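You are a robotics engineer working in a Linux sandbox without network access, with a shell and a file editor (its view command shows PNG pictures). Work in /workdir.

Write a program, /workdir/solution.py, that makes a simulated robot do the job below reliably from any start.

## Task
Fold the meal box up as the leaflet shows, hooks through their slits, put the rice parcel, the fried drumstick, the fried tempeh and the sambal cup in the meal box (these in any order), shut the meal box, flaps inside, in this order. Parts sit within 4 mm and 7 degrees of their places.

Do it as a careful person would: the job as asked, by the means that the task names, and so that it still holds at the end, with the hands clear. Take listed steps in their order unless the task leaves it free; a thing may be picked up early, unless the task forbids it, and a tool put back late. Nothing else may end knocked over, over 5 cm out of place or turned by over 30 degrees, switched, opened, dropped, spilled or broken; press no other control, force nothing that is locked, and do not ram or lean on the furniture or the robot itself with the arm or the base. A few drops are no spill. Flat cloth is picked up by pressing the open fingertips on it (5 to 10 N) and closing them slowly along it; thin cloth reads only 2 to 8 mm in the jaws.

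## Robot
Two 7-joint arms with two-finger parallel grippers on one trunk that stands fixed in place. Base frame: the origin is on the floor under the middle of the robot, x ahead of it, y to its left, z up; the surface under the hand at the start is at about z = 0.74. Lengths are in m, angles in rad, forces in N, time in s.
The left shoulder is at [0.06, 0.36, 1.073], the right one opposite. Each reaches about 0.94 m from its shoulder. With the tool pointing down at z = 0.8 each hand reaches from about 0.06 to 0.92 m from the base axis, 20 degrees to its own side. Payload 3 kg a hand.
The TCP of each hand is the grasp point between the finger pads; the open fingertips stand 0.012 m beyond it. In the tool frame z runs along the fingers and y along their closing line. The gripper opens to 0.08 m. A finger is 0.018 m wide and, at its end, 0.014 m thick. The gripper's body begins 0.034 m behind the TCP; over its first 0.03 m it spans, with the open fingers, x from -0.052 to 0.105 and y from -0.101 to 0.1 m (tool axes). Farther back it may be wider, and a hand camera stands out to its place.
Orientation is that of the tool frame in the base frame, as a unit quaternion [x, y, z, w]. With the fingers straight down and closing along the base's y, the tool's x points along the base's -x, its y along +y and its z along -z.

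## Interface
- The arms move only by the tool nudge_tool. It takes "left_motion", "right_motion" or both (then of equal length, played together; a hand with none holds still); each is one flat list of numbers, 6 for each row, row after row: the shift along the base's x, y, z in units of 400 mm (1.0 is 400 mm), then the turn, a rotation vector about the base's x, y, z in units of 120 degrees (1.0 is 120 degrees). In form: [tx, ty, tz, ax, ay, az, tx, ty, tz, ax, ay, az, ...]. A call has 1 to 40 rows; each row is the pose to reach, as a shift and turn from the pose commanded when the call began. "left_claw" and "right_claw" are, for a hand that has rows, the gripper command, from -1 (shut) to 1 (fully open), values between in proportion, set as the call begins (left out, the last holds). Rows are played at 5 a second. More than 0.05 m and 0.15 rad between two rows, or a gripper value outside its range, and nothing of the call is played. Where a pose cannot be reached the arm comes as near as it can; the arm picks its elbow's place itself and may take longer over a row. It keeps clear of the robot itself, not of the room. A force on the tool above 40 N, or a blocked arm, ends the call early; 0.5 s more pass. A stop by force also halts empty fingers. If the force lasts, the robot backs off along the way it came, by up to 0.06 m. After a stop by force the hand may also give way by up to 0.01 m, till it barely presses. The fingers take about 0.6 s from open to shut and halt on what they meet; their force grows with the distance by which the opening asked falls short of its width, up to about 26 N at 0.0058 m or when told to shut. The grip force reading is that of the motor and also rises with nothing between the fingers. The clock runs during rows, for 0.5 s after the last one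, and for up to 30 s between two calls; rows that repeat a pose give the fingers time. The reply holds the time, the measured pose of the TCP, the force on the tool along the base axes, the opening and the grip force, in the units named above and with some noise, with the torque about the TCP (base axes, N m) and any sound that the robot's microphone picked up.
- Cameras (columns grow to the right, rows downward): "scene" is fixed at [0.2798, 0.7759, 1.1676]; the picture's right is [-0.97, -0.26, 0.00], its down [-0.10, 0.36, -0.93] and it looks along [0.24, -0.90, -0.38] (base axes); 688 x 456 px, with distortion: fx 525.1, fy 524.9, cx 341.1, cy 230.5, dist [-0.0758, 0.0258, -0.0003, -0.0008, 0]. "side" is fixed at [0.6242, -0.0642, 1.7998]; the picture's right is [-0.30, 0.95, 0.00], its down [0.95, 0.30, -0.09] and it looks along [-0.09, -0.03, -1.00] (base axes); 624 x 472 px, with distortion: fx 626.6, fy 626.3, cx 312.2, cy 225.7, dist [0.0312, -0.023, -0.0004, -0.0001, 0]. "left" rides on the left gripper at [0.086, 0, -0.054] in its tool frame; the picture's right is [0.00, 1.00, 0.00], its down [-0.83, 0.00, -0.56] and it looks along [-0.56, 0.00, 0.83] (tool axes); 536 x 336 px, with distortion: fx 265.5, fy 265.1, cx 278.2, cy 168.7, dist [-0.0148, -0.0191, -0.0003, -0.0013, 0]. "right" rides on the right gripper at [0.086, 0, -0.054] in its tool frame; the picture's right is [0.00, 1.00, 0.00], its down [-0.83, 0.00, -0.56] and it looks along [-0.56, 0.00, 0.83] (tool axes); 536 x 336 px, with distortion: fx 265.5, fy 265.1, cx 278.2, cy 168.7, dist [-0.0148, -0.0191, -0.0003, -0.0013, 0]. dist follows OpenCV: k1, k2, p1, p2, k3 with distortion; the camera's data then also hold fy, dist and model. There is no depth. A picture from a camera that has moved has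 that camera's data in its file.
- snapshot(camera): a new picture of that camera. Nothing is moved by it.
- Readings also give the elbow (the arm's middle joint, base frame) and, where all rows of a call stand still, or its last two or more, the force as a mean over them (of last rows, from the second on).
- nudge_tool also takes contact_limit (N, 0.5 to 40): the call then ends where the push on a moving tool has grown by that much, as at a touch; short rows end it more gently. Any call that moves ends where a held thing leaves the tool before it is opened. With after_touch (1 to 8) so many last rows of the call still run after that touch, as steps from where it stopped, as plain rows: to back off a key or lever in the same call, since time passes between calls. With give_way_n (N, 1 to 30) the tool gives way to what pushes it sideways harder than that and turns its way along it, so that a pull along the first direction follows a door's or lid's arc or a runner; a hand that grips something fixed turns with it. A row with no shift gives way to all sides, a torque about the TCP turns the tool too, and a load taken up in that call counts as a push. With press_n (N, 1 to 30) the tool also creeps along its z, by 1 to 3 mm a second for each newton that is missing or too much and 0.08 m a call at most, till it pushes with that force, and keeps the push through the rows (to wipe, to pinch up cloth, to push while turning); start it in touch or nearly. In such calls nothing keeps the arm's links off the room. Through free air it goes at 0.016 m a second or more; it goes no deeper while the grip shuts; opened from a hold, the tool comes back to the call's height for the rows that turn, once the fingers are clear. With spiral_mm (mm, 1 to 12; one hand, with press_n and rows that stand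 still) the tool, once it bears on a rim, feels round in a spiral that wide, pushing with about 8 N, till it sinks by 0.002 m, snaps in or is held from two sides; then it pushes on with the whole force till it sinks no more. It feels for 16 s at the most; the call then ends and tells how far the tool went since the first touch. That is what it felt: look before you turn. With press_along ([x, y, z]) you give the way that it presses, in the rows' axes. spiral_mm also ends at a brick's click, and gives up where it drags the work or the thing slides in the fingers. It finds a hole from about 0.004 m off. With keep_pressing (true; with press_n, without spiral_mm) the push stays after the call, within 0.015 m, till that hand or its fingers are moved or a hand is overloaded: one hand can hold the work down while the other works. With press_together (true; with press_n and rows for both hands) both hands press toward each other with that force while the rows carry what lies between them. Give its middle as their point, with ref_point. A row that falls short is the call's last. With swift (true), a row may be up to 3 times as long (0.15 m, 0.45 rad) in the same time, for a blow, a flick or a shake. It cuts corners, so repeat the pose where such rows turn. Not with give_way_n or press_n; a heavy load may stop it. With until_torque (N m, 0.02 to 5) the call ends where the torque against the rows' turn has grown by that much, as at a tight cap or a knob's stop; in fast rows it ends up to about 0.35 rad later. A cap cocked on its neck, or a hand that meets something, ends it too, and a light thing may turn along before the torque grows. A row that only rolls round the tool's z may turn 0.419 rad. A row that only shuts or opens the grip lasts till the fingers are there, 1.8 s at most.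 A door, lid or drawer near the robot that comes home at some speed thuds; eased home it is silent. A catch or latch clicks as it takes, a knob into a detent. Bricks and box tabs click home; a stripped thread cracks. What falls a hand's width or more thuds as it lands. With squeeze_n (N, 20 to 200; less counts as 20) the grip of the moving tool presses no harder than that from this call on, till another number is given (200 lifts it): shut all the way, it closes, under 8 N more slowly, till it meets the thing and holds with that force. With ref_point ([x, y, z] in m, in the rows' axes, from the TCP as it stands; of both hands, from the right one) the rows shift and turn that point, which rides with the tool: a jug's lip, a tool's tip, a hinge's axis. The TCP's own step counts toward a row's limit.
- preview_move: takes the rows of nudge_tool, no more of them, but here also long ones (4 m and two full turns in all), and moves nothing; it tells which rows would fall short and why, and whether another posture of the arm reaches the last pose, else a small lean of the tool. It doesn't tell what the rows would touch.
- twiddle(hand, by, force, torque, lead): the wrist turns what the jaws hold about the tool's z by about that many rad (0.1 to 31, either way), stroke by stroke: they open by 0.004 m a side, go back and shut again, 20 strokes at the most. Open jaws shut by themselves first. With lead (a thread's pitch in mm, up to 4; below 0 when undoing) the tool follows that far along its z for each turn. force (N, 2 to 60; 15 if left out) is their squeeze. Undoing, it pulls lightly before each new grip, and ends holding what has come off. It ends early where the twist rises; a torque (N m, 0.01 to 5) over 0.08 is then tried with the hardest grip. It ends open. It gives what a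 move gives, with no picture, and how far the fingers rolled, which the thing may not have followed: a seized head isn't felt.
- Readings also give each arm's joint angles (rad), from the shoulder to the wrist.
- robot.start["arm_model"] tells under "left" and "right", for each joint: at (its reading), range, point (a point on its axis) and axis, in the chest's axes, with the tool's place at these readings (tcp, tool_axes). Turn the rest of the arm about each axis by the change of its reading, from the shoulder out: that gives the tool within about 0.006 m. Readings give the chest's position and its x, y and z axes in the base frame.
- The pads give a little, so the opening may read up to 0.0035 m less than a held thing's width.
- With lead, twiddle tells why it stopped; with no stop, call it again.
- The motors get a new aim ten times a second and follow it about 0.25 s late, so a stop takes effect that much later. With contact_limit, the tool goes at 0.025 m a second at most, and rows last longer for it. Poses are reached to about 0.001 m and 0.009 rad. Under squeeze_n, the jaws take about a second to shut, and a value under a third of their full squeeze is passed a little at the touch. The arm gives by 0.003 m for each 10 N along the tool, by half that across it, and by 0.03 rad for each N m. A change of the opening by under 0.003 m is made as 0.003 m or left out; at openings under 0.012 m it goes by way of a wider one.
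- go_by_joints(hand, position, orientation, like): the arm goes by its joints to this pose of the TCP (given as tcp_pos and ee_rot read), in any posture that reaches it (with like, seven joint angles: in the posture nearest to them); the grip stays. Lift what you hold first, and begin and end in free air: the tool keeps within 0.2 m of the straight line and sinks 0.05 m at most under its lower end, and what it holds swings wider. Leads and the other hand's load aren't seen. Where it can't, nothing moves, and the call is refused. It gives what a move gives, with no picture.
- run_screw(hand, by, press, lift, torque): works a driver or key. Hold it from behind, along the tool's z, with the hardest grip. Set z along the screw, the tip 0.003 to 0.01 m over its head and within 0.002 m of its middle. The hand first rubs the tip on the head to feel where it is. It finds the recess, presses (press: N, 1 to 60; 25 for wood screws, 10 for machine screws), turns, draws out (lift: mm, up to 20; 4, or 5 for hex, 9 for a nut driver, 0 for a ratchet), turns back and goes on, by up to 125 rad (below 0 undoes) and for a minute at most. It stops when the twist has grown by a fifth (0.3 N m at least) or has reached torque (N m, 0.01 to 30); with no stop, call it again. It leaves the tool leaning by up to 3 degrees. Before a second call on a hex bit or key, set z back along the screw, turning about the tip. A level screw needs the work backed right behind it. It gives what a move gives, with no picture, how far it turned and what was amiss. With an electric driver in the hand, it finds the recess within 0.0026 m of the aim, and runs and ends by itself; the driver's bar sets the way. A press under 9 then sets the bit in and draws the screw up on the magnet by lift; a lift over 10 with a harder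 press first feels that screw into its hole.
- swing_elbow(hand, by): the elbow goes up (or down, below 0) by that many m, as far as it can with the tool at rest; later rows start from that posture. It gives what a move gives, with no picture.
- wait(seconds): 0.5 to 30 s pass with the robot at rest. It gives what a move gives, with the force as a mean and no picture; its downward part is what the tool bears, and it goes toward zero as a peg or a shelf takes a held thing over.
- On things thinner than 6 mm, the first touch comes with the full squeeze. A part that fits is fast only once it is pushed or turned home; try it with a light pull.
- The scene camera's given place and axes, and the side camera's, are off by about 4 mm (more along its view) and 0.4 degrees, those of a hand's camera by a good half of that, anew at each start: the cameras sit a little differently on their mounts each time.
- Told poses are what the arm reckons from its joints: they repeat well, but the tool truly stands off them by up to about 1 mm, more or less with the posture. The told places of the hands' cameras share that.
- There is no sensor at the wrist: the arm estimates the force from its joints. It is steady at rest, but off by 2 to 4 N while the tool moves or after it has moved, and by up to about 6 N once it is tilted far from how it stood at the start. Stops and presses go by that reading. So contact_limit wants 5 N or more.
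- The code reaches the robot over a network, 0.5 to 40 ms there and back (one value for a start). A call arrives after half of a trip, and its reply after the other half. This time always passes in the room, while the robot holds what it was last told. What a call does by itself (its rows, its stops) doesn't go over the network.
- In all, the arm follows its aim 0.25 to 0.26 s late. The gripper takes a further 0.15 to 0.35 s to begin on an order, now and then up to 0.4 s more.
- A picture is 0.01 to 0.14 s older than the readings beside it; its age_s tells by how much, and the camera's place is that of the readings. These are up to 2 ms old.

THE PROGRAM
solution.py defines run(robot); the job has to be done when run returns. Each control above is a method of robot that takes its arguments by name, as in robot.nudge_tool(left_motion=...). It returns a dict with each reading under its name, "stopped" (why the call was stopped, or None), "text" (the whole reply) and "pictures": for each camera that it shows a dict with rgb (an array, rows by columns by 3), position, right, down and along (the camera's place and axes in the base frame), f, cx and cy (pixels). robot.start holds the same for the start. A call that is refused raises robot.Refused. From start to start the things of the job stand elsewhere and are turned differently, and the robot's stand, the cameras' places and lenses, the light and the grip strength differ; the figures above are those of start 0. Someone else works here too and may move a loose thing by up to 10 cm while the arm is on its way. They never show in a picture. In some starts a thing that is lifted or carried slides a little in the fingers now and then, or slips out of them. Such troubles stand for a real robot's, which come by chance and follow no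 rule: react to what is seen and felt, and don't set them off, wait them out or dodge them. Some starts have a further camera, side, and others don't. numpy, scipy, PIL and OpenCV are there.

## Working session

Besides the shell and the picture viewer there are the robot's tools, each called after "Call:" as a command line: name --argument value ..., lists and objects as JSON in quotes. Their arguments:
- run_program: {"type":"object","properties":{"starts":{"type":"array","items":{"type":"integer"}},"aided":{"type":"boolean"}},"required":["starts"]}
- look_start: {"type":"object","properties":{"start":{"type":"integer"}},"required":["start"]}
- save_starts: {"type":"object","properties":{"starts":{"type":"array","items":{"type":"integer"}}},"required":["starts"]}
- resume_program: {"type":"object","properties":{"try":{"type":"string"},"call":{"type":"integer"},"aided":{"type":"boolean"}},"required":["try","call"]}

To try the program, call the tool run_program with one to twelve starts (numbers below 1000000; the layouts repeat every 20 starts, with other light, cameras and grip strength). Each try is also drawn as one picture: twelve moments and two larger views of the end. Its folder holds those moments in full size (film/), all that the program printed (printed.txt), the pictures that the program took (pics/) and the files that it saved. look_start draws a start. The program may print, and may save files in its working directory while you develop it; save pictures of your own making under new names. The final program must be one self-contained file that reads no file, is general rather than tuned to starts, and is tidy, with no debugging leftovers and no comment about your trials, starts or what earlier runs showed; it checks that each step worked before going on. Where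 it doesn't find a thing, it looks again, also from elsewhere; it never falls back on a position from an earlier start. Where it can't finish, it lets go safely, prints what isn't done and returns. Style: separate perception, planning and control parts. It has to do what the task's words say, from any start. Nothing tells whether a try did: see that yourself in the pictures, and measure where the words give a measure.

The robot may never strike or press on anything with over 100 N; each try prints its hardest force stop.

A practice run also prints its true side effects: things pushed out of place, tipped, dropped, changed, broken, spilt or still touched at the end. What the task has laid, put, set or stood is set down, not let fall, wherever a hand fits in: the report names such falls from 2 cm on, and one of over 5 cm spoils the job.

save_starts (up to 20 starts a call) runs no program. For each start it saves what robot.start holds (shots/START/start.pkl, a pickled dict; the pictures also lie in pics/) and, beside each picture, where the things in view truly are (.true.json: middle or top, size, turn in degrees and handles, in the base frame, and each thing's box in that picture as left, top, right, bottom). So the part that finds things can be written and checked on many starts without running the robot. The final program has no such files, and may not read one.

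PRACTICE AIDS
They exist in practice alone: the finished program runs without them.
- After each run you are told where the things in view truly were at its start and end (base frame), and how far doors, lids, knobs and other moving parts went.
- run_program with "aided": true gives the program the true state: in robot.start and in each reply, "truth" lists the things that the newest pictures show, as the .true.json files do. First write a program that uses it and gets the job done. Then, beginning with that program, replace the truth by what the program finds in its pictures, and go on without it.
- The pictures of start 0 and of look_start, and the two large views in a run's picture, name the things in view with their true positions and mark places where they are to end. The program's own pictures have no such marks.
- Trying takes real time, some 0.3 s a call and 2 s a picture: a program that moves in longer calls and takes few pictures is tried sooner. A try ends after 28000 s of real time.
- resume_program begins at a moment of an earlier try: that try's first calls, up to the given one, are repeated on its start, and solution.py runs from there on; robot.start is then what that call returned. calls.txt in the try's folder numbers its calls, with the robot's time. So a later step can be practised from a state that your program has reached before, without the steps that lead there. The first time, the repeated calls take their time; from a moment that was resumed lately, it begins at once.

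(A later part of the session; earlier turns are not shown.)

Call:
run_program --starts '[221,225,229,231,234,235,236,237,238,255,226,230]' --aided true

```text
start 221: the program ran to its end; ended at 860 s after 509 calls; force stops 0; side effects: none; picture: runs/069_start221/film.png
truly, at the start (base frame, m): meal box middle [0.61, -0.162, 0.741], turned 81.0 degrees; rice parcel middle [0.618, -0.412, 0.76], turned -103.0 degrees; meal box inside top [0.61, -0.162, 0.741], turned 81.0 degrees; fried drumstick middle [0.562, 0.283, 0.759], turned -87.0 degrees; fried tempeh middle [0.471, 0.272, 0.753], turned -101.0 degrees; sambal cup middle [0.525, -0.398, 0.757], turned -99.0 degrees; meal box back left hook middle [0.513, -0.283, 0.741], turned to 0.0 degrees (shut 90.0, open 0.0); meal box back left corner tab middle [0.508, -0.256, 0.741], turned to 0.0 degrees (shut 90.0, open 0.0); pink tray middle [0.579, -0.406, 0.746], turned -99.0 degrees; meal box left wall middle [0.591, -0.278, 0.741], turned to 0.0 degrees (shut 90.0, open 0.0); meal box left lid wing middle [0.424, -0.229, 0.741], turned to 0.0 degrees (shut 90.0, open 0.0); meal box front left hook middle [0.663, -0.308, 0.741], turned to 0.0 degrees (shut 90.0, open 0.0); meal box back wall middle [0.524, -0.148, 0.741], turned to -0.0 degrees (shut 90.0, open 0.0); meal box front left corner tab middle [0.677, -0.284, 0.741], turned to 0.0 degrees (shut 90.0, open 0.0); meal box lid middle [0.439, -0.134, 0.741], turned to -0.0 degrees (shut 90.0, open 0.0); meal box right lid wing middle [0.455, -0.04, 0.741], turned to 0.0 degrees (shut 90.0, open 0.0)
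truly, at the end (base frame, m): meal box middle [0.449, 0.002, 0.741], turned -90.0 degrees; rice parcel middle [0.466, -0.047, 0.757], turned -88.0 degrees; meal box left lid wing middle [0.451, 0.087, 0.789], turned to 92.9 degrees (shut 90.0, open 0.0); meal box right lid wing middle [0.451, -0.083, 0.789], turned to 92.7 degrees (shut 90.0, open 0.0); meal box left wall middle [0.449, 0.091, 0.77], turned to 89.6 degrees (shut 90.0, open 0.0); meal box right wall middle [0.448, -0.086, 0.77], turned to 89.6 degrees (shut 90.0, open 0.0); meal box back left corner tab middle [0.489, 0.092, 0.768], turned to 89.7 degrees (shut 90.0, open 0.0); meal box back right corner tab middle [0.488, -0.088, 0.768], turned to 89.7 degrees (shut 90.0, open 0.0); meal box front right corner tab middle [0.409, -0.088, 0.768], turned to 89.6 degrees (shut 90.0, open 0.0); meal box front left corner tab middle [0.409, 0.093, 0.768], turned to 89.6 degrees (shut 90.0, open 0.0); meal box lid middle [0.451, 0.002, 0.799], turned to 90.6 degrees (shut 90.0, open 0.0); meal box tuck flap middle [0.393, 0.002, 0.786], turned to 87.0 degrees (shut 90.0, open 0.0); yellow tray middle [0.536, 0.271, 0.746], turned -95.0 degrees; meal box back wall middle [0.508, 0.002, 0.769], turned to 88.9 degrees (shut 90.0, open 0.0); meal box front wall middle [0.39, 0.002, 0.769], turned to 89.7 degrees (shut 90.0, open 0.0); pink tray middle [0.579, -0.406, 0.746], turned -99.0 degrees
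truly, parts that move: meal box back left hook turns from 90 (shut) to 0 (open) degrees: 0 at the start, -0.1 to 172 on the way, 92 at the end; meal box back left corner tab turns from 90 (shut) to 0 (open) degrees: 0 at the start, -0.2 to 122.7 on the way, 89.7 at the end; meal box left wall turns from 90 (shut) to 0 (open) degrees: 0 at the start, 0 to 168.6 on the way, 89.6 at the end; meal box left lid wing turns from 90 (shut) to 0 (open) degrees: 0 at the start, -0.1 to 172 on the way, 92.9 at the end; meal box front left hook turns from 90 (shut) to 0 (open) degrees: 0 at the start, -0.1 to 172 on the way, 92.3 at the end; meal box back wall turns from 90 (shut) to 0 (open) degrees: -0 at the start, -0 to 89.8 on the way, 88.9 at the end; meal box front left corner tab turns from 90 (shut) to 0 (open) degrees: 0 at the start, -0.2 to 90.7 on the way, 89.6 at the end; meal box lid turns from 90 (shut) to 0 (open) degrees: -0 at the start, -0.4 to 90.6 on the way, 90.6 at the end
The meal box is folded, filled and shut.

start 225: the program ran to its end; ended at 880 s after 541 calls; force stops 0; side effects: none; picture: runs/069_start225/film.png
truly, at the start (base frame, m): meal box middle [0.614, 0.057, 0.741], turned -21.0 degrees; rice parcel middle [0.572, -0.389, 0.76], turned -172.0 degrees; meal box inside top [0.614, 0.057, 0.741], turned -21.0 degrees; fried drumstick middle [0.666, 0.428, 0.759], turned -94.0 degrees; fried tempeh middle [0.574, 0.428, 0.753], turned -108.0 degrees; sambal cup middle [0.552, -0.296, 0.757], turned -168.0 degrees; meal box left lid wing middle [0.587, 0.253, 0.741], turned to 0.0 degrees (shut 90.0, open 0.0); meal box front wall middle [0.583, -0.024, 0.741], turned to -0.0 degrees (shut 90.0, open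 0.0); pink tray middle [0.563, -0.35, 0.746], turned -168.0 degrees; meal box back left corner tab middle [0.543, 0.176, 0.741], turned to 0.0 degrees (shut 90.0, open 0.0); meal box back left hook middle [0.515, 0.177, 0.741], turned to 0.0 degrees (shut 90.0, open 0.0); meal box front left corner tab middle [0.482, 0.016, 0.741], turned to 0.0 degrees (shut 90.0, open 0.0); meal box lid middle [0.676, 0.219, 0.741], turned to -0.0 degrees (shut 90.0, open 0.0); meal box front right corner tab middle [0.686, -0.061, 0.741], turned to 0.0 degrees (shut 90.0, open 0.0); meal box tuck flap middle [0.702, 0.285, 0.741], turned to 0.0 degrees (shut 90.0, open 0.0); meal box front left hook middle [0.461, 0.034, 0.741], turned to 0.0 degrees (shut 90.0, open 0.0)
truly, at the end (base frame, m): meal box middle [0.551, 0.005, 0.741], turned -91.0 degrees; fried drumstick middle [0.554, 0.057, 0.756], turned 75.0 degrees; meal box left lid wing middle [0.554, 0.09, 0.789], turned to 92.5 degrees (shut 90.0, open 0.0); meal box right lid wing middle [0.551, -0.081, 0.789], turned to 93.0 degrees (shut 90.0, open 0.0); meal box left wall middle [0.552, 0.093, 0.77], turned to 89.6 degrees (shut 90.0, open 0.0); meal box right wall middle [0.549, -0.084, 0.77], turned to 89.6 degrees (shut 90.0, open 0.0); meal box back left corner tab middle [0.592, 0.094, 0.768], turned to 89.7 degrees (shut 90.0, open 0.0); meal box back right corner tab middle [0.589, -0.086, 0.768], turned to 89.6 degrees (shut 90.0, open 0.0); meal box front left corner tab middle [0.512, 0.096, 0.768], turned to 89.6 degrees (shut 90.0, open 0.0); meal box front right corner tab middle [0.509, -0.085, 0.768], turned to 89.5 degrees (shut 90.0, open 0.0); meal box lid middle [0.553, 0.004, 0.799], turned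 to 90.4 degrees (shut 90.0, open 0.0); meal box tuck flap middle [0.494, 0.006, 0.786], turned to 86.2 degrees (shut 90.0, open 0.0); meal box back wall middle [0.609, 0.003, 0.769], turned to 88.9 degrees (shut 90.0, open 0.0); meal box front wall middle [0.492, 0.006, 0.769], turned to 88.9 degrees (shut 90.0, open 0.0); pink tray middle [0.563, -0.35, 0.746], turned -168.0 degrees; yellow tray middle [0.639, 0.419, 0.746], turned -102.0 degrees
truly, parts that move: meal box left lid wing turns from 90 (shut) to 0 (open) degrees: 0 at the start, -2.6 to 172 on the way, 92.5 at the end; meal box front wall turns from 90 (shut) to 0 (open) degrees: -0 at the start, -0 to 89.6 on the way, 88.9 at the end; meal box back left corner tab turns from 90 (shut) to 0 (open) degrees: 0 at the start, -0.2 to 127.4 on the way, 89.7 at the end; meal box back left hook turns from 90 (shut) to 0 (open) degrees: 0 at the start, -0.2 to 172 on the way, 92.7 at the end; meal box front left corner tab turns from 90 (shut) to 0 (open) degrees: 0 at the start, -0.2 to 90.7 on the way, 89.6 at the end; meal box lid turns from 90 (shut) to 0 (open) degrees: -0 at the start, -3.1 to 90.4 on the way, 90.4 at the end; meal box front right corner tab turns from 90 (shut) to 0 (open) degrees: 0 at the start, -0.2 to 90.6 on the way, 89.5 at the end; meal box tuck flap turns from 90 (shut) to 0 (open) degrees: 0 at the start, -0.9 to 104.8 on the way, 86.2 at the end
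The meal box is folded, filled and shut.

start 229: the program ran to its end; ended at 827 s after 504 calls; force stops 0; side effects: none; picture: runs/069_start229/film.png
truly, at the start (base frame, m): meal box middle [0.482, -0.117, 0.741], turned 46.0 degrees; rice parcel middle [0.585, -0.518, 0.76], turned -169.0 degrees; meal box inside top [0.482, -0.117, 0.741], turned 46.0 degrees; fried drumstick middle [0.442, 0.351, 0.759], turned 15.0 degrees; fried tempeh middle [0.473, 0.265, 0.753], turned 1.0 degrees; sambal cup middle [0.56, -0.427, 0.757], turned -165.0 degrees; meal box front left hook middle [0.442, -0.267, 0.741], turned to 0.0 degrees (shut 90.0, open 0.0); meal box front left corner tab middle [0.467, -0.254, 0.741], turned to 0.0 degrees (shut 90.0, open 0.0); meal box back right corner tab middle [0.497, 0.021, 0.741], turned to 0.0 degrees (shut 90.0, open 0.0); meal box back right hook middle [0.522, 0.033, 0.741], turned to 0.0 degrees (shut 90.0, open 0.0); meal box right lid wing middle [0.425, 0.072, 0.741], turned to 0.0 degrees (shut 90.0, open 0.0); meal box left wall middle [0.4, -0.201, 0.741], turned to 0.0 degrees (shut 90.0, open 0.0); meal box right wall middle [0.564, -0.033, 0.741], turned to 0.0 degrees (shut 90.0, open 0.0); meal box back wall middle [0.42, -0.056, 0.741], turned to -0.0 degrees (shut 90.0, open 0.0); meal box lid middle [0.358, 0.004, 0.741], turned to -0.0 degrees (shut 90.0, open 0.0); meal box front wall middle [0.544, -0.177, 0.741], turned to -0.0 degrees (shut 90.0, open 0.0)
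truly, at the end (base frame, m): meal box middle [0.447, -0.004, 0.741], turned -88.0 degrees; rice parcel middle [0.467, -0.048, 0.757], turned -75.0 degrees; meal box left lid wing middle [0.446, 0.081, 0.788], turned to 92.4 degrees (shut 90.0, open 0.0); meal box right lid wing middle [0.452, -0.089, 0.788], turned to 93.1 degrees (shut 90.0, open 0.0); meal box left wall middle [0.444, 0.084, 0.77], turned to 89.6 degrees (shut 90.0, open 0.0); meal box right wall middle [0.45, -0.093, 0.77], turned to 89.6 degrees (shut 90.0, open 0.0); meal box back left corner tab middle [0.484, 0.088, 0.768], turned to 89.7 degrees (shut 90.0, open 0.0); meal box back right corner tab middle [0.49, -0.093, 0.768], turned to 89.5 degrees (shut 90.0, open 0.0); meal box front right corner tab middle [0.41, -0.096, 0.768], turned to 89.6 degrees (shut 90.0, open 0.0); meal box front left corner tab middle [0.404, 0.085, 0.768], turned to 89.6 degrees (shut 90.0, open 0.0); meal box lid middle [0.449, -0.004, 0.798], turned to 91.2 degrees (shut 90.0, open 0.0); meal box tuck flap middle [0.391, -0.006, 0.784], turned to 86.4 degrees (shut 90.0, open 0.0); meal box back wall middle [0.506, -0.002, 0.769], turned to 88.9 degrees (shut 90.0, open 0.0); meal box front wall middle [0.388, -0.006, 0.769], turned to 89.7 degrees (shut 90.0, open 0.0); yellow tray middle [0.46, 0.329, 0.746], turned 7.0 degrees; leaflet middle [0.763, -0.118, 0.873], turned -86.0 degrees
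truly, parts that move: meal box front left hook turns from 90 (shut) to 0 (open) degrees: 0 at the start, -0.3 to 172 on the way, 92.8 at the end; meal box front left corner tab turns from 90 (shut) to 0 (open) degrees: 0 at the start, -0.2 to 90.7 on the way, 89.6 at the end; meal box back right corner tab turns from 90 (shut) to 0 (open) degrees: 0 at the start, -0.2 to 123.6 on the way, 89.5 at the end; meal box back right hook turns from 90 (shut) to 0 (open) degrees: 0 at the start, -0.2 to 172 on the way, 92.3 at the end; meal box right lid wing turns from 90 (shut) to 0 (open) degrees: 0 at the start, 0 to 172 on the way, 93.1 at the end; meal box left wall turns from 90 (shut) to 0 (open) degrees: 0 at the start, 0 to 168.4 on the way, 89.6 at the end; meal box right wall turns from 90 (shut) to 0 (open) degrees: 0 at the start, -0.1 to 168.6 on the way, 89.6 at the end; meal box back wall turns from 90 (shut) to 0 (open) degrees: -0 at the start, -0 to 90.5 on the way, 88.9 at the end
The meal box is folded, filled and shut.

start 231: the program ran to its end; ended at 972 s after 586 calls; force stops 3, the hardest at 40 N; side effects: none; picture: runs/069_start231/film.png
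truly, at the start (base frame, m): meal box middle [0.545, -0.189, 0.741], turned -41.0 degrees; rice parcel middle [0.455, -0.441, 0.76], turned 71.0 degrees; meal box inside top [0.545, -0.189, 0.741], turned -41.0 degrees; fried drumstick middle [0.539, 0.202, 0.759], turned -50.0 degrees; fried tempeh middle [0.473, 0.138, 0.753], turned -64.0 degrees; sambal cup middle [0.547, -0.464, 0.757], turned 75.0 degrees; meal box back left hook middle [0.494, -0.043, 0.741], turned to 0.0 degrees (shut 90.0, open 0.0); meal box back left corner tab middle [0.52, -0.053, 0.741], turned to 0.0 degrees (shut 90.0, open 0.0); meal box left lid wing middle [0.587, 0.004, 0.741], turned to 0.0 degrees (shut 90.0, open 0.0); meal box left wall middle [0.457, -0.112, 0.741], turned to 0.0 degrees (shut 90.0, open 0.0); meal box back wall middle [0.603, -0.124, 0.741], turned to -0.0 degrees (shut 90.0, open 0.0); meal box lid middle [0.659, -0.059, 0.741], turned to -0.0 degrees (shut 90.0, open 0.0); yellow tray middle [0.526, 0.176, 0.746], turned -58.0 degrees; meal box tuck flap middle [0.706, -0.006, 0.741], turned to 0.0 degrees (shut 90.0, open 0.0); meal box front left hook middle [0.393, -0.157, 0.741], turned to 0.0 degrees (shut 90.0, open 0.0); pink tray middle [0.494, -0.451, 0.746], turned 75.0 degrees
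truly, at the end (base frame, m): meal box middle [0.45, -0.128, 0.741], turned -89.0 degrees; rice parcel middle [0.468, -0.177, 0.757], turned 82.0 degrees; meal box right lid wing middle [0.454, -0.213, 0.788], turned to 92.7 degrees (shut 90.0, open 0.0); meal box left lid wing middle [0.452, -0.042, 0.788], turned to 92.6 degrees (shut 90.0, open 0.0); meal box right wall middle [0.451, -0.216, 0.77], turned to 89.6 degrees (shut 90.0, open 0.0); meal box left wall middle [0.45, -0.039, 0.77], turned to 89.7 degrees (shut 90.0, open 0.0); meal box back left corner tab middle [0.49, -0.037, 0.768], turned to 89.7 degrees (shut 90.0, open 0.0); meal box back right corner tab middle [0.491, -0.217, 0.768], turned to 89.6 degrees (shut 90.0, open 0.0); meal box front right corner tab middle [0.412, -0.218, 0.768], turned to 89.6 degrees (shut 90.0, open 0.0); meal box front left corner tab middle [0.41, -0.038, 0.768], turned to 89.6 degrees (shut 90.0, open 0.0); meal box back right hook middle [0.47, -0.213, 0.759], turned to 92.7 degrees (shut 90.0, open 0.0); meal box lid middle [0.452, -0.128, 0.798], turned to 91.1 degrees (shut 90.0, open 0.0); meal box tuck flap middle [0.394, -0.128, 0.785], turned to 86.4 degrees (shut 90.0, open 0.0); meal box back wall middle [0.509, -0.127, 0.769], turned to 88.9 degrees (shut 90.0, open 0.0); meal box front wall middle [0.392, -0.128, 0.769], turned to 89.5 degrees (shut 90.0, open 0.0); yellow tray middle [0.526, 0.176, 0.746], turned -58.0 degrees
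truly, parts that move: meal box back left hook turns from 90 (shut) to 0 (open) degrees: 0 at the start, -0.3 to 172 on the way, 92.4 at the end; meal box back left corner tab turns from 90 (shut) to 0 (open) degrees: 0 at the start, -0.2 to 125 on the way, 89.7 at the end; meal box left lid wing turns from 90 (shut) to 0 (open) degrees: 0 at the start, -1.6 to 172 on the way, 92.6 at the end; meal box left wall turns from 90 (shut) to 0 (open) degrees: 0 at the start, 0 to 168.1 on the way, 89.7 at the end; meal box back wall turns from 90 (shut) to 0 (open) degrees: -0 at the start, -0 to 90.6 on the way, 88.9 at the end; meal box lid turns from 90 (shut) to 0 (open) degrees: -0 at the start, -2.7 to 91.1 on the way, 91.1 at the end; meal box tuck flap turns from 90 (shut) to 0 (open) degrees: 0 at the start, -1 to 110.8 on the way, 86.4 at the end; meal box front left hook turns from 90 (shut) to 0 (open) degrees: 0 at the start, -0.1 to 172 on the way, 92 at the end
Setback in trying to slide the blank to the table's edge: a move was stopped in row 32 (right hand): the force on the tool passed its limit at 40 N (the readings are from after the stop); the commanded pose is now the measured one
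Setback in trying to slide the blank to the table's edge: a move was stopped in row 19 (right hand): the force on the tool passed its limit at 40 N (the readings are from after the stop); the commanded pose is now the measured one
Setback in trying to bend the back right tab: a move was stopped in row 5 (right hand): the force on the tool passed its limit at 40 N (the readings are from after the stop); the commanded pose is now the measured one
The meal box is folded, filled and shut.

start 234: the program ran to its end; ended at 898 s after 542 calls; force stops 0; side effects: none; picture: runs/069_start234/film.png
truly, at the start (base frame, m): meal box middle [0.523, -0.043, 0.741], turned -129.0 degrees; rice parcel middle [0.665, -0.368, 0.76], turned -56.0 degrees; meal box inside top [0.523, -0.043, 0.741], turned -129.0 degrees; fried drumstick middle [0.559, 0.288, 0.759], turned 57.0 degrees; fried tempeh middle [0.64, 0.245, 0.753], turned 43.0 degrees; sambal cup middle [0.591, -0.427, 0.757], turned -52.0 degrees; meal box front left hook middle [0.549, 0.11, 0.741], turned to 0.0 degrees (shut 90.0, open 0.0); meal box front left corner tab middle [0.526, 0.095, 0.741], turned to 0.0 degrees (shut 90.0, open 0.0); yellow tray middle [0.587, 0.284, 0.746], turned 49.0 degrees; meal box left wall middle [0.597, 0.048, 0.741], turned to 0.0 degrees (shut 90.0, open 0.0); meal box front wall middle [0.456, 0.012, 0.741], turned to -0.0 degrees (shut 90.0, open 0.0); pink tray middle [0.634, -0.393, 0.746], turned -52.0 degrees; meal box back left hook middle [0.667, 0.013, 0.741], turned to 0.0 degrees (shut 90.0, open 0.0); meal box back left corner tab middle [0.658, -0.013, 0.741], turned to 0.0 degrees (shut 90.0, open 0.0); meal box right lid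 wing middle [0.596, -0.226, 0.741], turned to 0.0 degrees (shut 90.0, open 0.0); meal box front right corner tab middle [0.388, -0.073, 0.741], turned to 0.0 degrees (shut 90.0, open 0.0)
truly, at the end (base frame, m): meal box middle [0.514, -0.011, 0.741], turned -89.0 degrees; rice parcel middle [0.533, -0.062, 0.757], turned -91.0 degrees; meal box left lid wing middle [0.514, 0.075, 0.788], turned to 93.0 degrees (shut 90.0, open 0.0); meal box right lid wing middle [0.516, -0.096, 0.788], turned to 92.6 degrees (shut 90.0, open 0.0); meal box left wall middle [0.512, 0.078, 0.77], turned to 89.6 degrees (shut 90.0, open 0.0); meal box right wall middle [0.515, -0.099, 0.77], turned to 89.6 degrees (shut 90.0, open 0.0); meal box front left corner tab middle [0.472, 0.079, 0.768], turned to 89.6 degrees (shut 90.0, open 0.0); meal box back left corner tab middle [0.552, 0.08, 0.768], turned to 89.7 degrees (shut 90.0, open 0.0); meal box back right corner tab middle [0.555, -0.1, 0.768], turned to 89.6 degrees (shut 90.0, open 0.0); meal box front right corner tab middle [0.475, -0.101, 0.768], turned to 89.6 degrees (shut 90.0, open 0.0); meal box lid middle [0.515, -0.01, 0.798], turned to 90.5 degrees (shut 90.0, open 0.0); meal box tuck flap middle [0.457, -0.011, 0.784], turned to 87.5 degrees (shut 90.0, open 0.0); meal box back wall middle [0.572, -0.01, 0.769], turned to 89.6 degrees (shut 90.0, open 0.0); meal box front wall middle [0.455, -0.011, 0.769], turned to 89.3 degrees (shut 90.0, open 0.0); yellow tray middle [0.587, 0.284, 0.746], turned 49.0 degrees; pink tray middle [0.634, -0.393, 0.746], turned -52.0 degrees
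truly, parts that move: meal box front left hook turns from 90 (shut) to 0 (open) degrees: 0 at the start, 0 to 172 on the way, 92.8 at the end; meal box front left corner tab turns from 90 (shut) to 0 (open) degrees: 0 at the start, -0.2 to 90.6 on the way, 89.6 at the end; meal box left wall turns from 90 (shut) to 0 (open) degrees: 0 at the start, 0 to 168 on the way, 89.6 at the end; meal box front wall turns from 90 (shut) to 0 (open) degrees: -0 at the start, -0 to 90.2 on the way, 89.3 at the end; meal box back left hook turns from 90 (shut) to 0 (open) degrees: 0 at the start, -0.1 to 172 on the way, 92.5 at the end; meal box back left corner tab turns from 90 (shut) to 0 (open) degrees: 0 at the start, -0.2 to 125.8 on the way, 89.7 at the end; meal box right lid wing turns from 90 (shut) to 0 (open) degrees: 0 at the start, -1.2 to 172 on the way, 92.6 at the end; meal box front right corner tab turns from 90 (shut) to 0 (open) degrees: 0 at the start, -0.2 to 90.7 on the way, 89.6 at the end
The meal box is folded, filled and shut.

start 235: the program ran to its end; ended at 927 s after 543 calls; force stops 0; side effects: none; picture: runs/069_start235/film.png
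truly, at the start (base frame, m): meal box middle [0.553, -0.203, 0.741], turned -106.0 degrees; rice parcel middle [0.658, -0.466, 0.76], turned 67.0 degrees; meal box inside top [0.553, -0.203, 0.741], turned -106.0 degrees; fried drumstick middle [0.722, 0.155, 0.759], turned -38.0 degrees; fried tempeh middle [0.671, 0.079, 0.753], turned -52.0 degrees; sambal cup middle [0.748, -0.497, 0.757], turned 71.0 degrees; meal box right wall middle [0.52, -0.316, 0.741], turned to 0.0 degrees (shut 90.0, open 0.0); meal box back right hook middle [0.588, -0.354, 0.741], turned to 0.0 degrees (shut 90.0, open 0.0); meal box front right hook middle [0.442, -0.311, 0.741], turned to 0.0 degrees (shut 90.0, open 0.0); meal box back right corner tab middle [0.605, -0.332, 0.741], turned to 0.0 degrees (shut 90.0, open 0.0); meal box front right corner tab middle [0.441, -0.283, 0.741], turned to 0.0 degrees (shut 90.0, open 0.0); meal box right lid wing middle [0.692, -0.344, 0.741], turned to 0.0 degrees (shut 90.0, open 0.0); pink tray middle [0.696, -0.479, 0.746], turned 71.0 degrees; meal box back wall middle [0.637, -0.228, 0.741], turned to -0.0 degrees (shut 90.0, open 0.0); meal box front wall middle [0.47, -0.179, 0.741], turned to -0.0 degrees (shut 90.0, open 0.0); yellow tray middle [0.714, 0.127, 0.746], turned -46.0 degrees
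truly, at the end (base frame, m): meal box middle [0.548, -0.152, 0.741], turned -89.0 degrees; rice parcel middle [0.562, -0.201, 0.757], turned 92.0 degrees; meal box left lid wing middle [0.549, -0.067, 0.789], turned to 92.3 degrees (shut 90.0, open 0.0); meal box right lid wing middle [0.552, -0.237, 0.789], turned to 92.4 degrees (shut 90.0, open 0.0); meal box left wall middle [0.547, -0.064, 0.77], turned to 89.6 degrees (shut 90.0, open 0.0); meal box right wall middle [0.55, -0.241, 0.77], turned to 89.6 degrees (shut 90.0, open 0.0); meal box back left corner tab middle [0.587, -0.061, 0.768], turned to 89.8 degrees (shut 90.0, open 0.0); meal box back right corner tab middle [0.59, -0.242, 0.768], turned to 89.7 degrees (shut 90.0, open 0.0); meal box front right corner tab middle [0.51, -0.243, 0.768], turned to 89.6 degrees (shut 90.0, open 0.0); meal box front left corner tab middle [0.507, -0.063, 0.768], turned to 89.6 degrees (shut 90.0, open 0.0); meal box lid middle [0.55, -0.152, 0.799], turned to 90.1 degrees (shut 90.0, open 0.0); meal box tuck flap middle [0.492, -0.153, 0.787], turned to 87.1 degrees (shut 90.0, open 0.0); meal box back wall middle [0.607, -0.151, 0.769], turned to 88.9 degrees (shut 90.0, open 0.0); meal box front wall middle [0.49, -0.153, 0.769], turned to 89.4 degrees (shut 90.0, open 0.0); yellow tray middle [0.714, 0.127, 0.746], turned -46.0 degrees; pink tray middle [0.696, -0.479, 0.746], turned 71.0 degrees
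truly, parts that move: meal box right wall turns from 90 (shut) to 0 (open) degrees: 0 at the start, 0 to 167.7 on the way, 89.6 at the end; meal box back right hook turns from 90 (shut) to 0 (open) degrees: 0 at the start, -0.3 to 172 on the way, 92.3 at the end; meal box front right hook turns from 90 (shut) to 0 (open) degrees: 0 at the start, -0.2 to 172 on the way, 91 at the end; meal box back right corner tab turns from 90 (shut) to 0 (open) degrees: 0 at the start, -0.2 to 122.7 on the way, 89.7 at the end; meal box front right corner tab turns from 90 (shut) to 0 (open) degrees: 0 at the start, -0.2 to 90.6 on the way, 89.6 at the end; meal box right lid wing turns from 90 (shut) to 0 (open) degrees: 0 at the start, -0.9 to 172 on the way, 92.4 at the end; meal box back wall turns from 90 (shut) to 0 (open) degrees: -0 at the start, -0.1 to 90.5 on the way, 88.9 at the end; meal box front wall turns from 90 (shut) to 0 (open) degrees: -0 at the start, -0 to 90.2 on the way, 89.4 at the end
The meal box is folded, filled and shut.

start 236: the program ran to its end; ended at 840 s after 515 calls; force stops 0; side effects: none; picture: runs/069_start236/film.png
truly, at the start (base frame, m): meal box middle [0.519, -0.145, 0.741], turned 163.0 degrees; rice parcel middle [0.68, -0.445, 0.76], turned -94.0 degrees; meal box inside top [0.519, -0.145, 0.742], turned 163.0 degrees; fried drumstick middle [0.57, 0.191, 0.759], turned 127.0 degrees; fried tempeh middle [0.639, 0.252, 0.753], turned 113.0 degrees; sambal cup middle [0.585, -0.445, 0.758], turned -90.0 degrees; meal box front right corner tab middle [0.439, -0.032, 0.741], turned to -0.0 degrees (shut 90.0, open 0.0); meal box front right hook middle [0.411, -0.034, 0.741], turned to 0.0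 degrees (shut 90.0, open 0.0); meal box front wall middle [0.544, -0.062, 0.741], turned to -0.0 degrees (shut 90.0, open 0.0); meal box left lid wing middle [0.561, -0.338, 0.741], turned to -0.0 degrees (shut 90.0, open 0.0); meal box right wall middle [0.407, -0.112, 0.741], turned to 0.0 degrees (shut 90.0, open 0.0); meal box lid middle [0.47, -0.311, 0.741], turned to -0.0 degrees (shut 90.0, open 0.0); yellow tray middle [0.584, 0.216, 0.746], turned 119.0 degrees; meal box tuck flap middle [0.45, -0.379, 0.741], turned to 0.0 degrees (shut 90.0, open 0.0); meal box back left corner tab middle [0.599, -0.258, 0.741], turned to 0.0 degrees (shut 90.0, open 0.0); meal box back left hook middle [0.627, -0.257, 0.741], turned to 0.0 degrees (shut 90.0, open 0.0)
truly, at the end (base frame, m): meal box middle [0.5, -0.09, 0.741], turned -85.0 degrees; fried drumstick middle [0.503, -0.041, 0.756], turned 80.0 degrees; meal box right lid wing middle [0.51, -0.175, 0.789], turned to 92.5 degrees (shut 90.0, open 0.0); meal box left lid wing middle [0.495, -0.005, 0.789], turned to 94.2 degrees (shut 90.0, open 0.0); meal box right wall middle [0.508, -0.178, 0.77], turned to 89.6 degrees (shut 90.0, open 0.0); meal box left wall middle [0.492, -0.002, 0.77], turned to 89.6 degrees (shut 90.0, open 0.0); meal box back right corner tab middle [0.548, -0.177, 0.768], turned to 89.7 degrees (shut 90.0, open 0.0); meal box front right corner tab middle [0.469, -0.184, 0.768], turned to 89.6 degrees (shut 90.0, open 0.0); meal box back left corner tab middle [0.532, 0.003, 0.768], turned to 89.6 degrees (shut 90.0, open 0.0); meal box front left corner tab middle [0.453, -0.004, 0.768], turned to 89.7 degrees (shut 90.0, open 0.0); meal box lid middle [0.502, -0.09, 0.799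], turned to 90.3 degrees (shut 90.0, open 0.0); meal box tuck flap middle [0.445, -0.095, 0.786], turned to 87.0 degrees (shut 90.0, open 0.0); meal box back wall middle [0.559, -0.085, 0.769], turned to 88.8 degrees (shut 90.0, open 0.0); meal box front wall middle [0.442, -0.096, 0.769], turned to 89.5 degrees (shut 90.0, open 0.0); yellow tray middle [0.584, 0.216, 0.746], turned 119.0 degrees; pink tray middle [0.641, -0.44, 0.746], turned -92.0 degrees
truly, parts that move: meal box front right corner tab turns from 90 (shut) to 0 (open) degrees: -0 at the start, -0.2 to 90.6 on the way, 89.6 at the end; meal box front right hook turns from 90 (shut) to 0 (open) degrees: 0 at the start, -0.1 to 172 on the way, 95 at the end; meal box front wall turns from 90 (shut) to 0 (open) degrees: -0 at the start, -0 to 90.5 on the way, 89.5 at the end; meal box left lid wing turns from 90 (shut) to 0 (open) degrees: -0 at the start, -0 to 172 on the way, 94.2 at the end; meal box right wall turns from 90 (shut) to 0 (open) degrees: 0 at the start, 0 to 167.2 on the way, 89.6 at the end; meal box lid turns from 90 (shut) to 0 (open) degrees: -0 at the start, -4.2 to 90.3 on the way, 90.3 at the end; meal box tuck flap turns from 90 (shut) to 0 (open) degrees: 0 at the start, -0.3 to 106.1 on the way, 87 at the end; meal box back left corner tab turns from 90 (shut) to 0 (open) degrees: 0 at the start, -0.2 to 123.8 on the way, 89.6 at the end
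The meal box is folded, filled and shut.

start 237: the program ran to its end; ended at 862 s after 515 calls; force stops 0; side effects: none; picture: runs/069_start237/film.png
truly, at the start (base frame, m): meal box middle [0.619, -0.055, 0.741], turned -1.0 degrees; rice parcel middle [0.709, -0.363, 0.76], turned -121.0 degrees; meal box inside top [0.619, -0.055, 0.741], turned -1.0 degrees; fried drumstick middle [0.665, 0.415, 0.759], turned -153.0 degrees; fried tempeh middle [0.617, 0.493, 0.753], turned -167.0 degrees; sambal cup middle [0.625, -0.319, 0.757], turned -117.0 degrees; pink tray middle [0.673, -0.344, 0.746], turned -117.0 degrees; meal box tuck flap middle [0.624, 0.189, 0.741], turned to 0.0 degrees (shut 90.0, open 0.0); meal box front wall middle [0.617, -0.142, 0.741], turned to -0.0 degrees (shut 90.0, open 0.0); meal box front left corner tab middle [0.509, -0.138, 0.741], turned to 0.0 degrees (shut 90.0, open 0.0); yellow tray middle [0.643, 0.433, 0.746], turned -161.0 degrees; meal box front left hook middle [0.483, -0.129, 0.741], turned to 0.0 degrees (shut 90.0, open 0.0); meal box lid middle [0.623, 0.118, 0.741], turned to -0.0 degrees (shut 90.0, open 0.0); meal box front right corner tab middle [0.726, -0.143, 0.741], turned to 0.0 degrees (shut 90.0, open 0.0); meal box left lid wing middle [0.527, 0.12, 0.741], turned to 0.0 degrees (shut 90.0, open 0.0); meal box right lid wing middle [0.718, 0.116, 0.741], turned to 0.0 degrees (shut 90.0, open 0.0)
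truly, at the end (base frame, m): meal box middle [0.557, 0.003, 0.741], turned -88.0 degrees; meal box left lid wing middle [0.557, 0.088, 0.789], turned to 92.6 degrees (shut 90.0, open 0.0); meal box right lid wing middle [0.562, -0.082, 0.789], turned to 93.4 degrees (shut 90.0, open 0.0); meal box left wall middle [0.555, 0.092, 0.77], turned to 89.6 degrees (shut 90.0, open 0.0); meal box right wall middle [0.56, -0.085, 0.77], turned to 89.6 degrees (shut 90.0, open 0.0); meal box back left corner tab middle [0.595, 0.094, 0.768], turned to 89.7 degrees (shut 90.0, open 0.0); meal box front left corner tab middle [0.515, 0.092, 0.768], turned to 89.8 degrees (shut 90.0, open 0.0); meal box back right corner tab middle [0.6, -0.086, 0.768], turned to 89.6 degrees (shut 90.0, open 0.0); meal box front right corner tab middle [0.52, -0.088, 0.768], turned to 89.6 degrees (shut 90.0, open 0.0); meal box lid middle [0.559, 0.003, 0.799], turned to 89.8 degrees (shut 90.0, open 0.0); meal box tuck flap middle [0.501, 0.002, 0.786], turned to 88.2 degrees (shut 90.0, open 0.0); meal box back wall middle [0.616, 0.005, 0.769], turned to 89.3 degrees (shut 90.0, open 0.0); meal box front wall middle [0.499, 0.002, 0.769], turned to 89.7 degrees (shut 90.0, open 0.0); pink tray middle [0.673, -0.344, 0.746], turned -117.0 degrees; yellow tray middle [0.643, 0.433, 0.746], turned -161.0 degrees
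truly, parts that move: meal box tuck flap turns from 90 (shut) to 0 (open) degrees: 0 at the start, -0.3 to 111.4 on the way, 88.2 at the end; meal box front wall turns from 90 (shut) to 0 (open) degrees: -0 at the start, -0 to 90.5 on the way, 89.7 at the end; meal box front left corner tab turns from 90 (shut) to 0 (open) degrees: 0 at the start, -0.2 to 90.6 on the way, 89.8 at the end; meal box front left hook turns from 90 (shut) to 0 (open) degrees: 0 at the start, -0.2 to 172 on the way, 93 at the end; meal box lid turns from 90 (shut) to 0 (open) degrees: -0 at the start, -1.9 to 89.8 on the way, 89.8 at the end; meal box front right corner tab turns from 90 (shut) to 0 (open) degrees: 0 at the start, -0.2 to 90.7 on the way, 89.6 at the end; meal box left lid wing turns from 90 (shut) to 0 (open) degrees: 0 at the start, -3 to 172 on the way, 92.6 at the end; meal box right lid wing turns from 90 (shut) to 0 (open) degrees: 0 at the start, 0 to 172 on the way, 93.4 at the end
The meal box is folded, filled and shut.

start 238: the program ran to its end; ended at 877 s after 536 calls; force stops 0; side effects: none; picture: runs/069_start238/film.png
truly, at the start (base frame, m): meal box middle [0.575, 0.042, 0.741], turned -175.0 degrees; rice parcel middle [0.651, -0.339, 0.76], turned -12.0 degrees; meal box inside top [0.575, 0.042, 0.741], turned -175.0 degrees; fried drumstick middle [0.789, 0.307, 0.759], turned -7.0 degrees; fried tempeh middle [0.786, 0.215, 0.753], turned -21.0 degrees; sambal cup middle [0.637, -0.433, 0.757], turned -8.0 degrees; meal box front wall middle [0.568, 0.128, 0.741], turned to -0.0 degrees (shut 90.0, open 0.0); meal box front left corner tab middle [0.676, 0.136, 0.741], turned to 0.0 degrees (shut 90.0, open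 0.0); meal box front left hook middle [0.703, 0.13, 0.741], turned to 0.0 degrees (shut 90.0, open 0.0); meal box front right corner tab middle [0.459, 0.117, 0.741], turned to 0.0 degrees (shut 90.0, open 0.0); meal box front right hook middle [0.434, 0.106, 0.741], turned to 0.0 degrees (shut 90.0, open 0.0); meal box tuck flap middle [0.597, -0.201, 0.741], turned to 0.0 degrees (shut 90.0, open 0.0); meal box left wall middle [0.692, 0.052, 0.741], turned to 0.0 degrees (shut 90.0, open 0.0); meal box right lid wing middle [0.495, -0.139, 0.741], turned to 0.0 degrees (shut 90.0, open 0.0); yellow tray middle [0.797, 0.279, 0.746], turned -15.0 degrees; meal box lid middle [0.59, -0.131, 0.741], turned to -0.0 degrees (shut 90.0, open 0.0)
truly, at the end (base frame, m): meal box middle [0.508, 0.002, 0.741], turned -89.0 degrees; rice parcel middle [0.522, -0.048, 0.757], turned -89.0 degrees; meal box left lid wing middle [0.509, 0.087, 0.788], turned to 92.8 degrees (shut 90.0, open 0.0); meal box right lid wing middle [0.512, -0.083, 0.788], turned to 92.8 degrees (shut 90.0, open 0.0); meal box left wall middle [0.507, 0.09, 0.77], turned to 89.6 degrees (shut 90.0, open 0.0); meal box right wall middle [0.51, -0.087, 0.77], turned to 89.6 degrees (shut 90.0, open 0.0); meal box back left corner tab middle [0.547, 0.093, 0.768], turned to 89.7 degrees (shut 90.0, open 0.0); meal box back right corner tab middle [0.55, -0.088, 0.768], turned to 89.7 degrees (shut 90.0, open 0.0); meal box front left corner tab middle [0.467, 0.091, 0.768], turned to 89.6 degrees (shut 90.0, open 0.0); meal box front right corner tab middle [0.47, -0.089, 0.768], turned to 89.7 degrees (shut 90.0, open 0.0); meal box lid middle [0.51, 0.002, 0.798], turned to 91.4 degrees (shut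 90.0, open 0.0); meal box tuck flap middle [0.452, 0.001, 0.784], turned to 86.3 degrees (shut 90.0, open 0.0); meal box back wall middle [0.567, 0.003, 0.769], turned to 88.9 degrees (shut 90.0, open 0.0); meal box front wall middle [0.45, 0.001, 0.769], turned to 89.7 degrees (shut 90.0, open 0.0); pink tray middle [0.645, -0.378, 0.746], turned -8.0 degrees; yellow tray middle [0.797, 0.279, 0.746], turned -15.0 degrees
truly, parts that move: meal box front wall turns from 90 (shut) to 0 (open) degrees: -0 at the start, -0 to 90.5 on the way, 89.7 at the end; meal box front left corner tab turns from 90 (shut) to 0 (open) degrees: 0 at the start, -0.2 to 90.6 on the way, 89.6 at the end; meal box front left hook turns from 90 (shut) to 0 (open) degrees: 0 at the start, -0.1 to 172 on the way, 92.5 at the end; meal box front right corner tab turns from 90 (shut) to 0 (open) degrees: 0 at the start, -0.1 to 90.6 on the way, 89.7 at the end; meal box front right hook turns from 90 (shut) to 0 (open) degrees: 0 at the start, -0.1 to 172 on the way, 91.8 at the end; meal box tuck flap turns from 90 (shut) to 0 (open) degrees: 0 at the start, -2 to 110.1 on the way, 86.3 at the end; meal box left wall turns from 90 (shut) to 0 (open) degrees: 0 at the start, 0 to 168.7 on the way, 89.6 at the end; meal box right lid wing turns from 90 (shut) to 0 (open) degrees: 0 at the start, -0.1 to 172 on the way, 92.8 at the end
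The meal box is folded, filled and shut.

start 255: the program ran to its end; ended at 965 s after 564 calls; force stops 0; side effects: none; picture: runs/069_start255/film.png
truly, at the start (base frame, m): meal box middle [0.553, -0.203, 0.741], turned -106.0 degrees; rice parcel middle [0.658, -0.466, 0.76], turned 67.0 degrees; meal box inside top [0.553, -0.203, 0.741], turned -106.0 degrees; fried drumstick middle [0.722, 0.155, 0.759], turned -38.0 degrees; fried tempeh middle [0.671, 0.079, 0.753], turned -52.0 degrees; sambal cup middle [0.748, -0.497, 0.757], turned 71.0 degrees
truly, at the end (base frame, m): meal box middle [0.543, -0.148, 0.741], turned -90.0 degrees; meal box left lid wing middle [0.545, -0.062, 0.788], turned to 92.5 degrees (shut 90.0, open 0.0); meal box right lid wing middle [0.545, -0.233, 0.788], turned to 91.9 degrees (shut 90.0, open 0.0); meal box left wall middle [0.543, -0.059, 0.77], turned to 89.6 degrees (shut 90.0, open 0.0); meal box right wall middle [0.543, -0.236, 0.77], turned to 89.6 degrees (shut 90.0, open 0.0); meal box back left corner tab middle [0.583, -0.058, 0.768], turned to 89.6 degrees (shut 90.0, open 0.0); meal box back right corner tab middle [0.583, -0.238, 0.768], turned to 89.7 degrees (shut 90.0, open 0.0); meal box front right corner tab middle [0.503, -0.238, 0.768], turned to 89.5 degrees (shut 90.0, open 0.0); meal box front left corner tab middle [0.503, -0.057, 0.768], turned to 89.5 degrees (shut 90.0, open 0.0); meal box back left hook middle [0.561, -0.062, 0.759], turned to 93.0 degrees (shut 90.0, open 0.0); meal box lid middle [0.544, -0.148, 0.798], turned to 90.7 degrees (shut 90.0, open 0.0); meal box tuck flap middle [0.486, -0.148, 0.785], turned to 86.5 degrees (shut 90.0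, open 0.0); meal box back wall middle [0.601, -0.148, 0.769], turned to 89.4 degrees (shut 90.0, open 0.0); meal box front wall middle [0.484, -0.148, 0.769], turned to 88.7 degrees (shut 90.0, open 0.0); yellow tray middle [0.714, 0.127, 0.746], turned -46.0 degrees; pink tray middle [0.696, -0.479, 0.746], turned 71.0 degrees
truly, parts that move: meal box front right hook turns from 90 (shut) to 0 (open) degrees: 0 at the start, -0.1 to 172 on the way, 91.7 at the end; meal box front right corner tab turns from 90 (shut) to 0 (open) degrees: 0 at the start, -0.2 to 90.9 on the way, 89.5 at the end; meal box left wall turns from 90 (shut) to 0 (open) degrees: 0 at the start, 0 to 168.4 on the way, 89.6 at the end; meal box front left hook turns from 90 (shut) to 0 (open) degrees: 0 at the start, -0.2 to 172 on the way, 92 at the end; meal box back left hook turns from 90 (shut) to 0 (open) degrees: 0 at the start, -0.2 to 172 on the way, 93 at the end; meal box front left corner tab turns from 90 (shut) to 0 (open) degrees: 0 at the start, -0.2 to 90.7 on the way, 89.5 at the end; meal box back left corner tab turns from 90 (shut) to 0 (open) degrees: 0 at the start, -0.2 to 122.8 on the way, 89.6 at the end; meal box front wall turns from 90 (shut) to 0 (open) degrees: -0 at the start, -0 to 89.1 on the way, 88.7 at the end
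The meal box is folded, filled and shut.

start 226: the program ran to its end; ended at 932 s after 563 calls; force stops 1, the hardest at 40 N; side effects: none; picture: runs/069_start226/film.png
truly, at the start (base frame, m): meal box middle [0.503, -0.11, 0.741], turned -127.0 degrees; rice parcel middle [0.648, -0.543, 0.76], turned -67.0 degrees; meal box inside top [0.503, -0.11, 0.741], turned -127.0 degrees; fried drumstick middle [0.545, 0.187, 0.759], turned -76.0 degrees; fried tempeh middle [0.459, 0.158, 0.753], turned -90.0 degrees; sambal cup middle [0.563, -0.586, 0.757], turned -63.0 degrees; meal box back right hook middle [0.482, -0.263, 0.741], turned to 0.0 degrees (shut 90.0, open 0.0); meal box back right corner tab middle [0.505, -0.248, 0.741], turned to 0.0 degrees (shut 90.0, open 0.0); meal box right wall middle [0.432, -0.203, 0.741], turned to 0.0 degrees (shut 90.0, open 0.0); meal box front left corner tab middle [0.5, 0.029, 0.741], turned to 0.0 degrees (shut 90.0, open 0.0); meal box front left hook middle [0.523, 0.044, 0.741], turned to 0.0 degrees (shut 90.0, open 0.0); meal box front right hook middle [0.36, -0.171, 0.741], turned to 0.0 degrees (shut 90.0, open 0.0); yellow tray middle [0.523, 0.17, 0.746], turned -84.0 degrees; meal box left wall middle [0.573, -0.016, 0.741], turned to 0.0 degrees (shut 90.0, open 0.0); meal box right lid wing middle [0.583, -0.29, 0.741], turned to 0.0 degrees (shut 90.0, open 0.0); meal box front wall middle [0.434, -0.057, 0.741], turned to -0.0 degrees (shut 90.0, open 0.0)
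truly, at the end (base frame, m): meal box middle [0.464, -0.112, 0.741], turned -88.0 degrees; meal box left lid wing middle [0.464, -0.027, 0.788], turned to 92.5 degrees (shut 90.0, open 0.0); meal box right lid wing middle [0.469, -0.197, 0.788], turned to 93.1 degrees (shut 90.0, open 0.0); meal box left wall middle [0.462, -0.024, 0.77], turned to 89.6 degrees (shut 90.0, open 0.0); meal box right wall middle [0.467, -0.2, 0.77], turned to 89.6 degrees (shut 90.0, open 0.0); meal box back left corner tab middle [0.502, -0.021, 0.768], turned to 89.7 degrees (shut 90.0, open 0.0); meal box back right corner tab middle [0.507, -0.201, 0.768], turned to 89.7 degrees (shut 90.0, open 0.0); meal box front left corner tab middle [0.422, -0.023, 0.768], turned to 89.6 degrees (shut 90.0, open 0.0); meal box front right corner tab middle [0.427, -0.203, 0.768], turned to 89.6 degrees (shut 90.0, open 0.0); meal box back left hook middle [0.481, -0.026, 0.759], turned to 90.9 degrees (shut 90.0, open 0.0); meal box lid middle [0.466, -0.112, 0.798], turned to 91.4 degrees (shut 90.0, open 0.0); meal box tuck flap middle [0.408, -0.114, 0.784], turned to 85.2 degrees (shut 90.0, open 0.0); yellow tray middle [0.523, 0.17, 0.746], turned -84.0 degrees; meal box back wall middle [0.523, -0.11, 0.769], turned to 88.9 degrees (shut 90.0, open 0.0); meal box front wall middle [0.406, -0.114, 0.769], turned to 88.8 degrees (shut 90.0, open 0.0); pink tray middle [0.612, -0.561, 0.746], turned -63.0 degrees
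truly, parts that move: meal box back right hook turns from 90 (shut) to 0 (open) degrees: 0 at the start, -0.2 to 172 on the way, 92.4 at the end; meal box back right corner tab turns from 90 (shut) to 0 (open) degrees: 0 at the start, -0.1 to 123.3 on the way, 89.7 at the end; meal box right wall turns from 90 (shut) to 0 (open) degrees: 0 at the start, 0 to 168.8 on the way, 89.6 at the end; meal box front left corner tab turns from 90 (shut) to 0 (open) degrees: 0 at the start, -0.2 to 90.6 on the way, 89.6 at the end; meal box front left hook turns from 90 (shut) to 0 (open) degrees: 0 at the start, -0.1 to 172 on the way, 92.4 at the end; meal box front right hook turns from 90 (shut) to 0 (open) degrees: 0 at the start, -0.1 to 172 on the way, 91.9 at the end; meal box left wall turns from 90 (shut) to 0 (open) degrees: 0 at the start, 0 to 167.5 on the way, 89.6 at the end; meal box right lid wing turns from 90 (shut) to 0 (open) degrees: 0 at the start, -0.2 to 172 on the way, 93.1 at the end
Setback in trying to bend the back left tab: a move was stopped in row 6 (left hand): the force on the tool passed its limit at 40 N (the readings are from after the stop); the commanded pose is now the measured one
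The meal box is folded, filled and shut.

start 230: the program ran to its end; ended at 853 s after 511 calls; force stops 0; side effects: none; picture: runs/069_start230/film.png
truly, at the start (base frame, m): meal box middle [0.686, -0.259, 0.741], turned 54.0 degrees; rice parcel middle [0.685, -0.539, 0.76], turned 24.0 degrees; meal box inside top [0.686, -0.259, 0.741], turned 54.0 degrees; fried drumstick middle [0.627, 0.257, 0.759], turned 18.0 degrees; fried tempeh middle [0.663, 0.172, 0.753], turned 4.0 degrees; sambal cup middle [0.73, -0.623, 0.757], turned 28.0 degrees; meal box right lid wing middle [0.603, -0.08, 0.741], turned to 0.0 degrees (shut 90.0, open 0.0); meal box back right hook middle [0.704, -0.105, 0.741], turned to 0.0 degrees (shut 90.0, open 0.0); meal box back right corner tab middle [0.681, -0.121, 0.741], turned to 0.0 degrees (shut 90.0, open 0.0); meal box right wall middle [0.755, -0.165, 0.741], turned to 0.0 degrees (shut 90.0, open 0.0); meal box lid middle [0.546, -0.157, 0.741], turned to -0.0 degrees (shut 90.0, open 0.0); meal box tuck flap middle [0.489, -0.116, 0.741], turned to 0.0 degrees (shut 90.0, open 0.0); yellow tray middle [0.646, 0.235, 0.746], turned 10.0 degrees; meal box back wall middle [0.616, -0.208, 0.741], turned to -0.0 degrees (shut 90.0, open 0.0); meal box back left hook middle [0.545, -0.324, 0.741], turned to 0.0 degrees (shut 90.0, open 0.0); meal box left wall middle [0.617, -0.354, 0.741], turned to 0.0 degrees (shut 90.0, open 0.0)
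truly, at the end (base frame, m): meal box middle [0.556, -0.073, 0.741], turned -89.0 degrees; meal box left lid wing middle [0.557, 0.013, 0.789], turned to 92.5 degrees (shut 90.0, open 0.0); meal box right lid wing middle [0.56, -0.158, 0.789], turned to 92.1 degrees (shut 90.0, open 0.0); meal box left wall middle [0.555, 0.016, 0.77], turned to 89.7 degrees (shut 90.0, open 0.0); meal box right wall middle [0.558, -0.161, 0.77], turned to 89.6 degrees (shut 90.0, open 0.0); meal box back left corner tab middle [0.594, 0.018, 0.768], turned to 89.6 degrees (shut 90.0, open 0.0); meal box back right corner tab middle [0.598, -0.162, 0.768], turned to 89.6 degrees (shut 90.0, open 0.0); meal box front left corner tab middle [0.515, 0.017, 0.768], turned to 89.6 degrees (shut 90.0, open 0.0); meal box front right corner tab middle [0.518, -0.164, 0.768], turned to 89.6 degrees (shut 90.0, open 0.0); meal box lid middle [0.558, -0.073, 0.798], turned to 90.4 degrees (shut 90.0, open 0.0); meal box tuck flap middle [0.5, -0.074, 0.785], turned to 87.7 degrees (shut 90.0, open 0.0); meal box back wall middle [0.615, -0.072, 0.769], turned to 89.3 degrees (shut 90.0, open 0.0); meal box front wall middle [0.498, -0.074, 0.769], turned to 89.6 degrees (shut 90.0, open 0.0); yellow tray middle [0.646, 0.235, 0.746], turned 10.0 degrees; pink tray middle [0.704, -0.574, 0.746], turned 28.0 degrees
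truly, parts that move: meal box right lid wing turns from 90 (shut) to 0 (open) degrees: 0 at the start, -0.1 to 172 on the way, 92.1 at the end; meal box back right hook turns from 90 (shut) to 0 (open) degrees: 0 at the start, -0.2 to 172 on the way, 92.5 at the end; meal box back right corner tab turns from 90 (shut) to 0 (open) degrees: 0 at the start, -0.1 to 125.1 on the way, 89.6 at the end; meal box right wall turns from 90 (shut) to 0 (open) degrees: 0 at the start, 0 to 167.6 on the way, 89.6 at the end; meal box lid turns from 90 (shut) to 0 (open) degrees: -0 at the start, -1.6 to 90.4 on the way, 90.4 at the end; meal box tuck flap turns from 90 (shut) to 0 (open) degrees: 0 at the start, -0.3 to 106.4 on the way, 87.7 at the end; meal box back wall turns from 90 (shut) to 0 (open) degrees: -0 at the start, -0 to 90.5 on the way, 89.3 at the end; meal box back left hook turns from 90 (shut) to 0 (open) degrees: 0 at the start, -0.1 to 172 on the way, 91.9 at the end
The meal box is folded, filled and shut.
```

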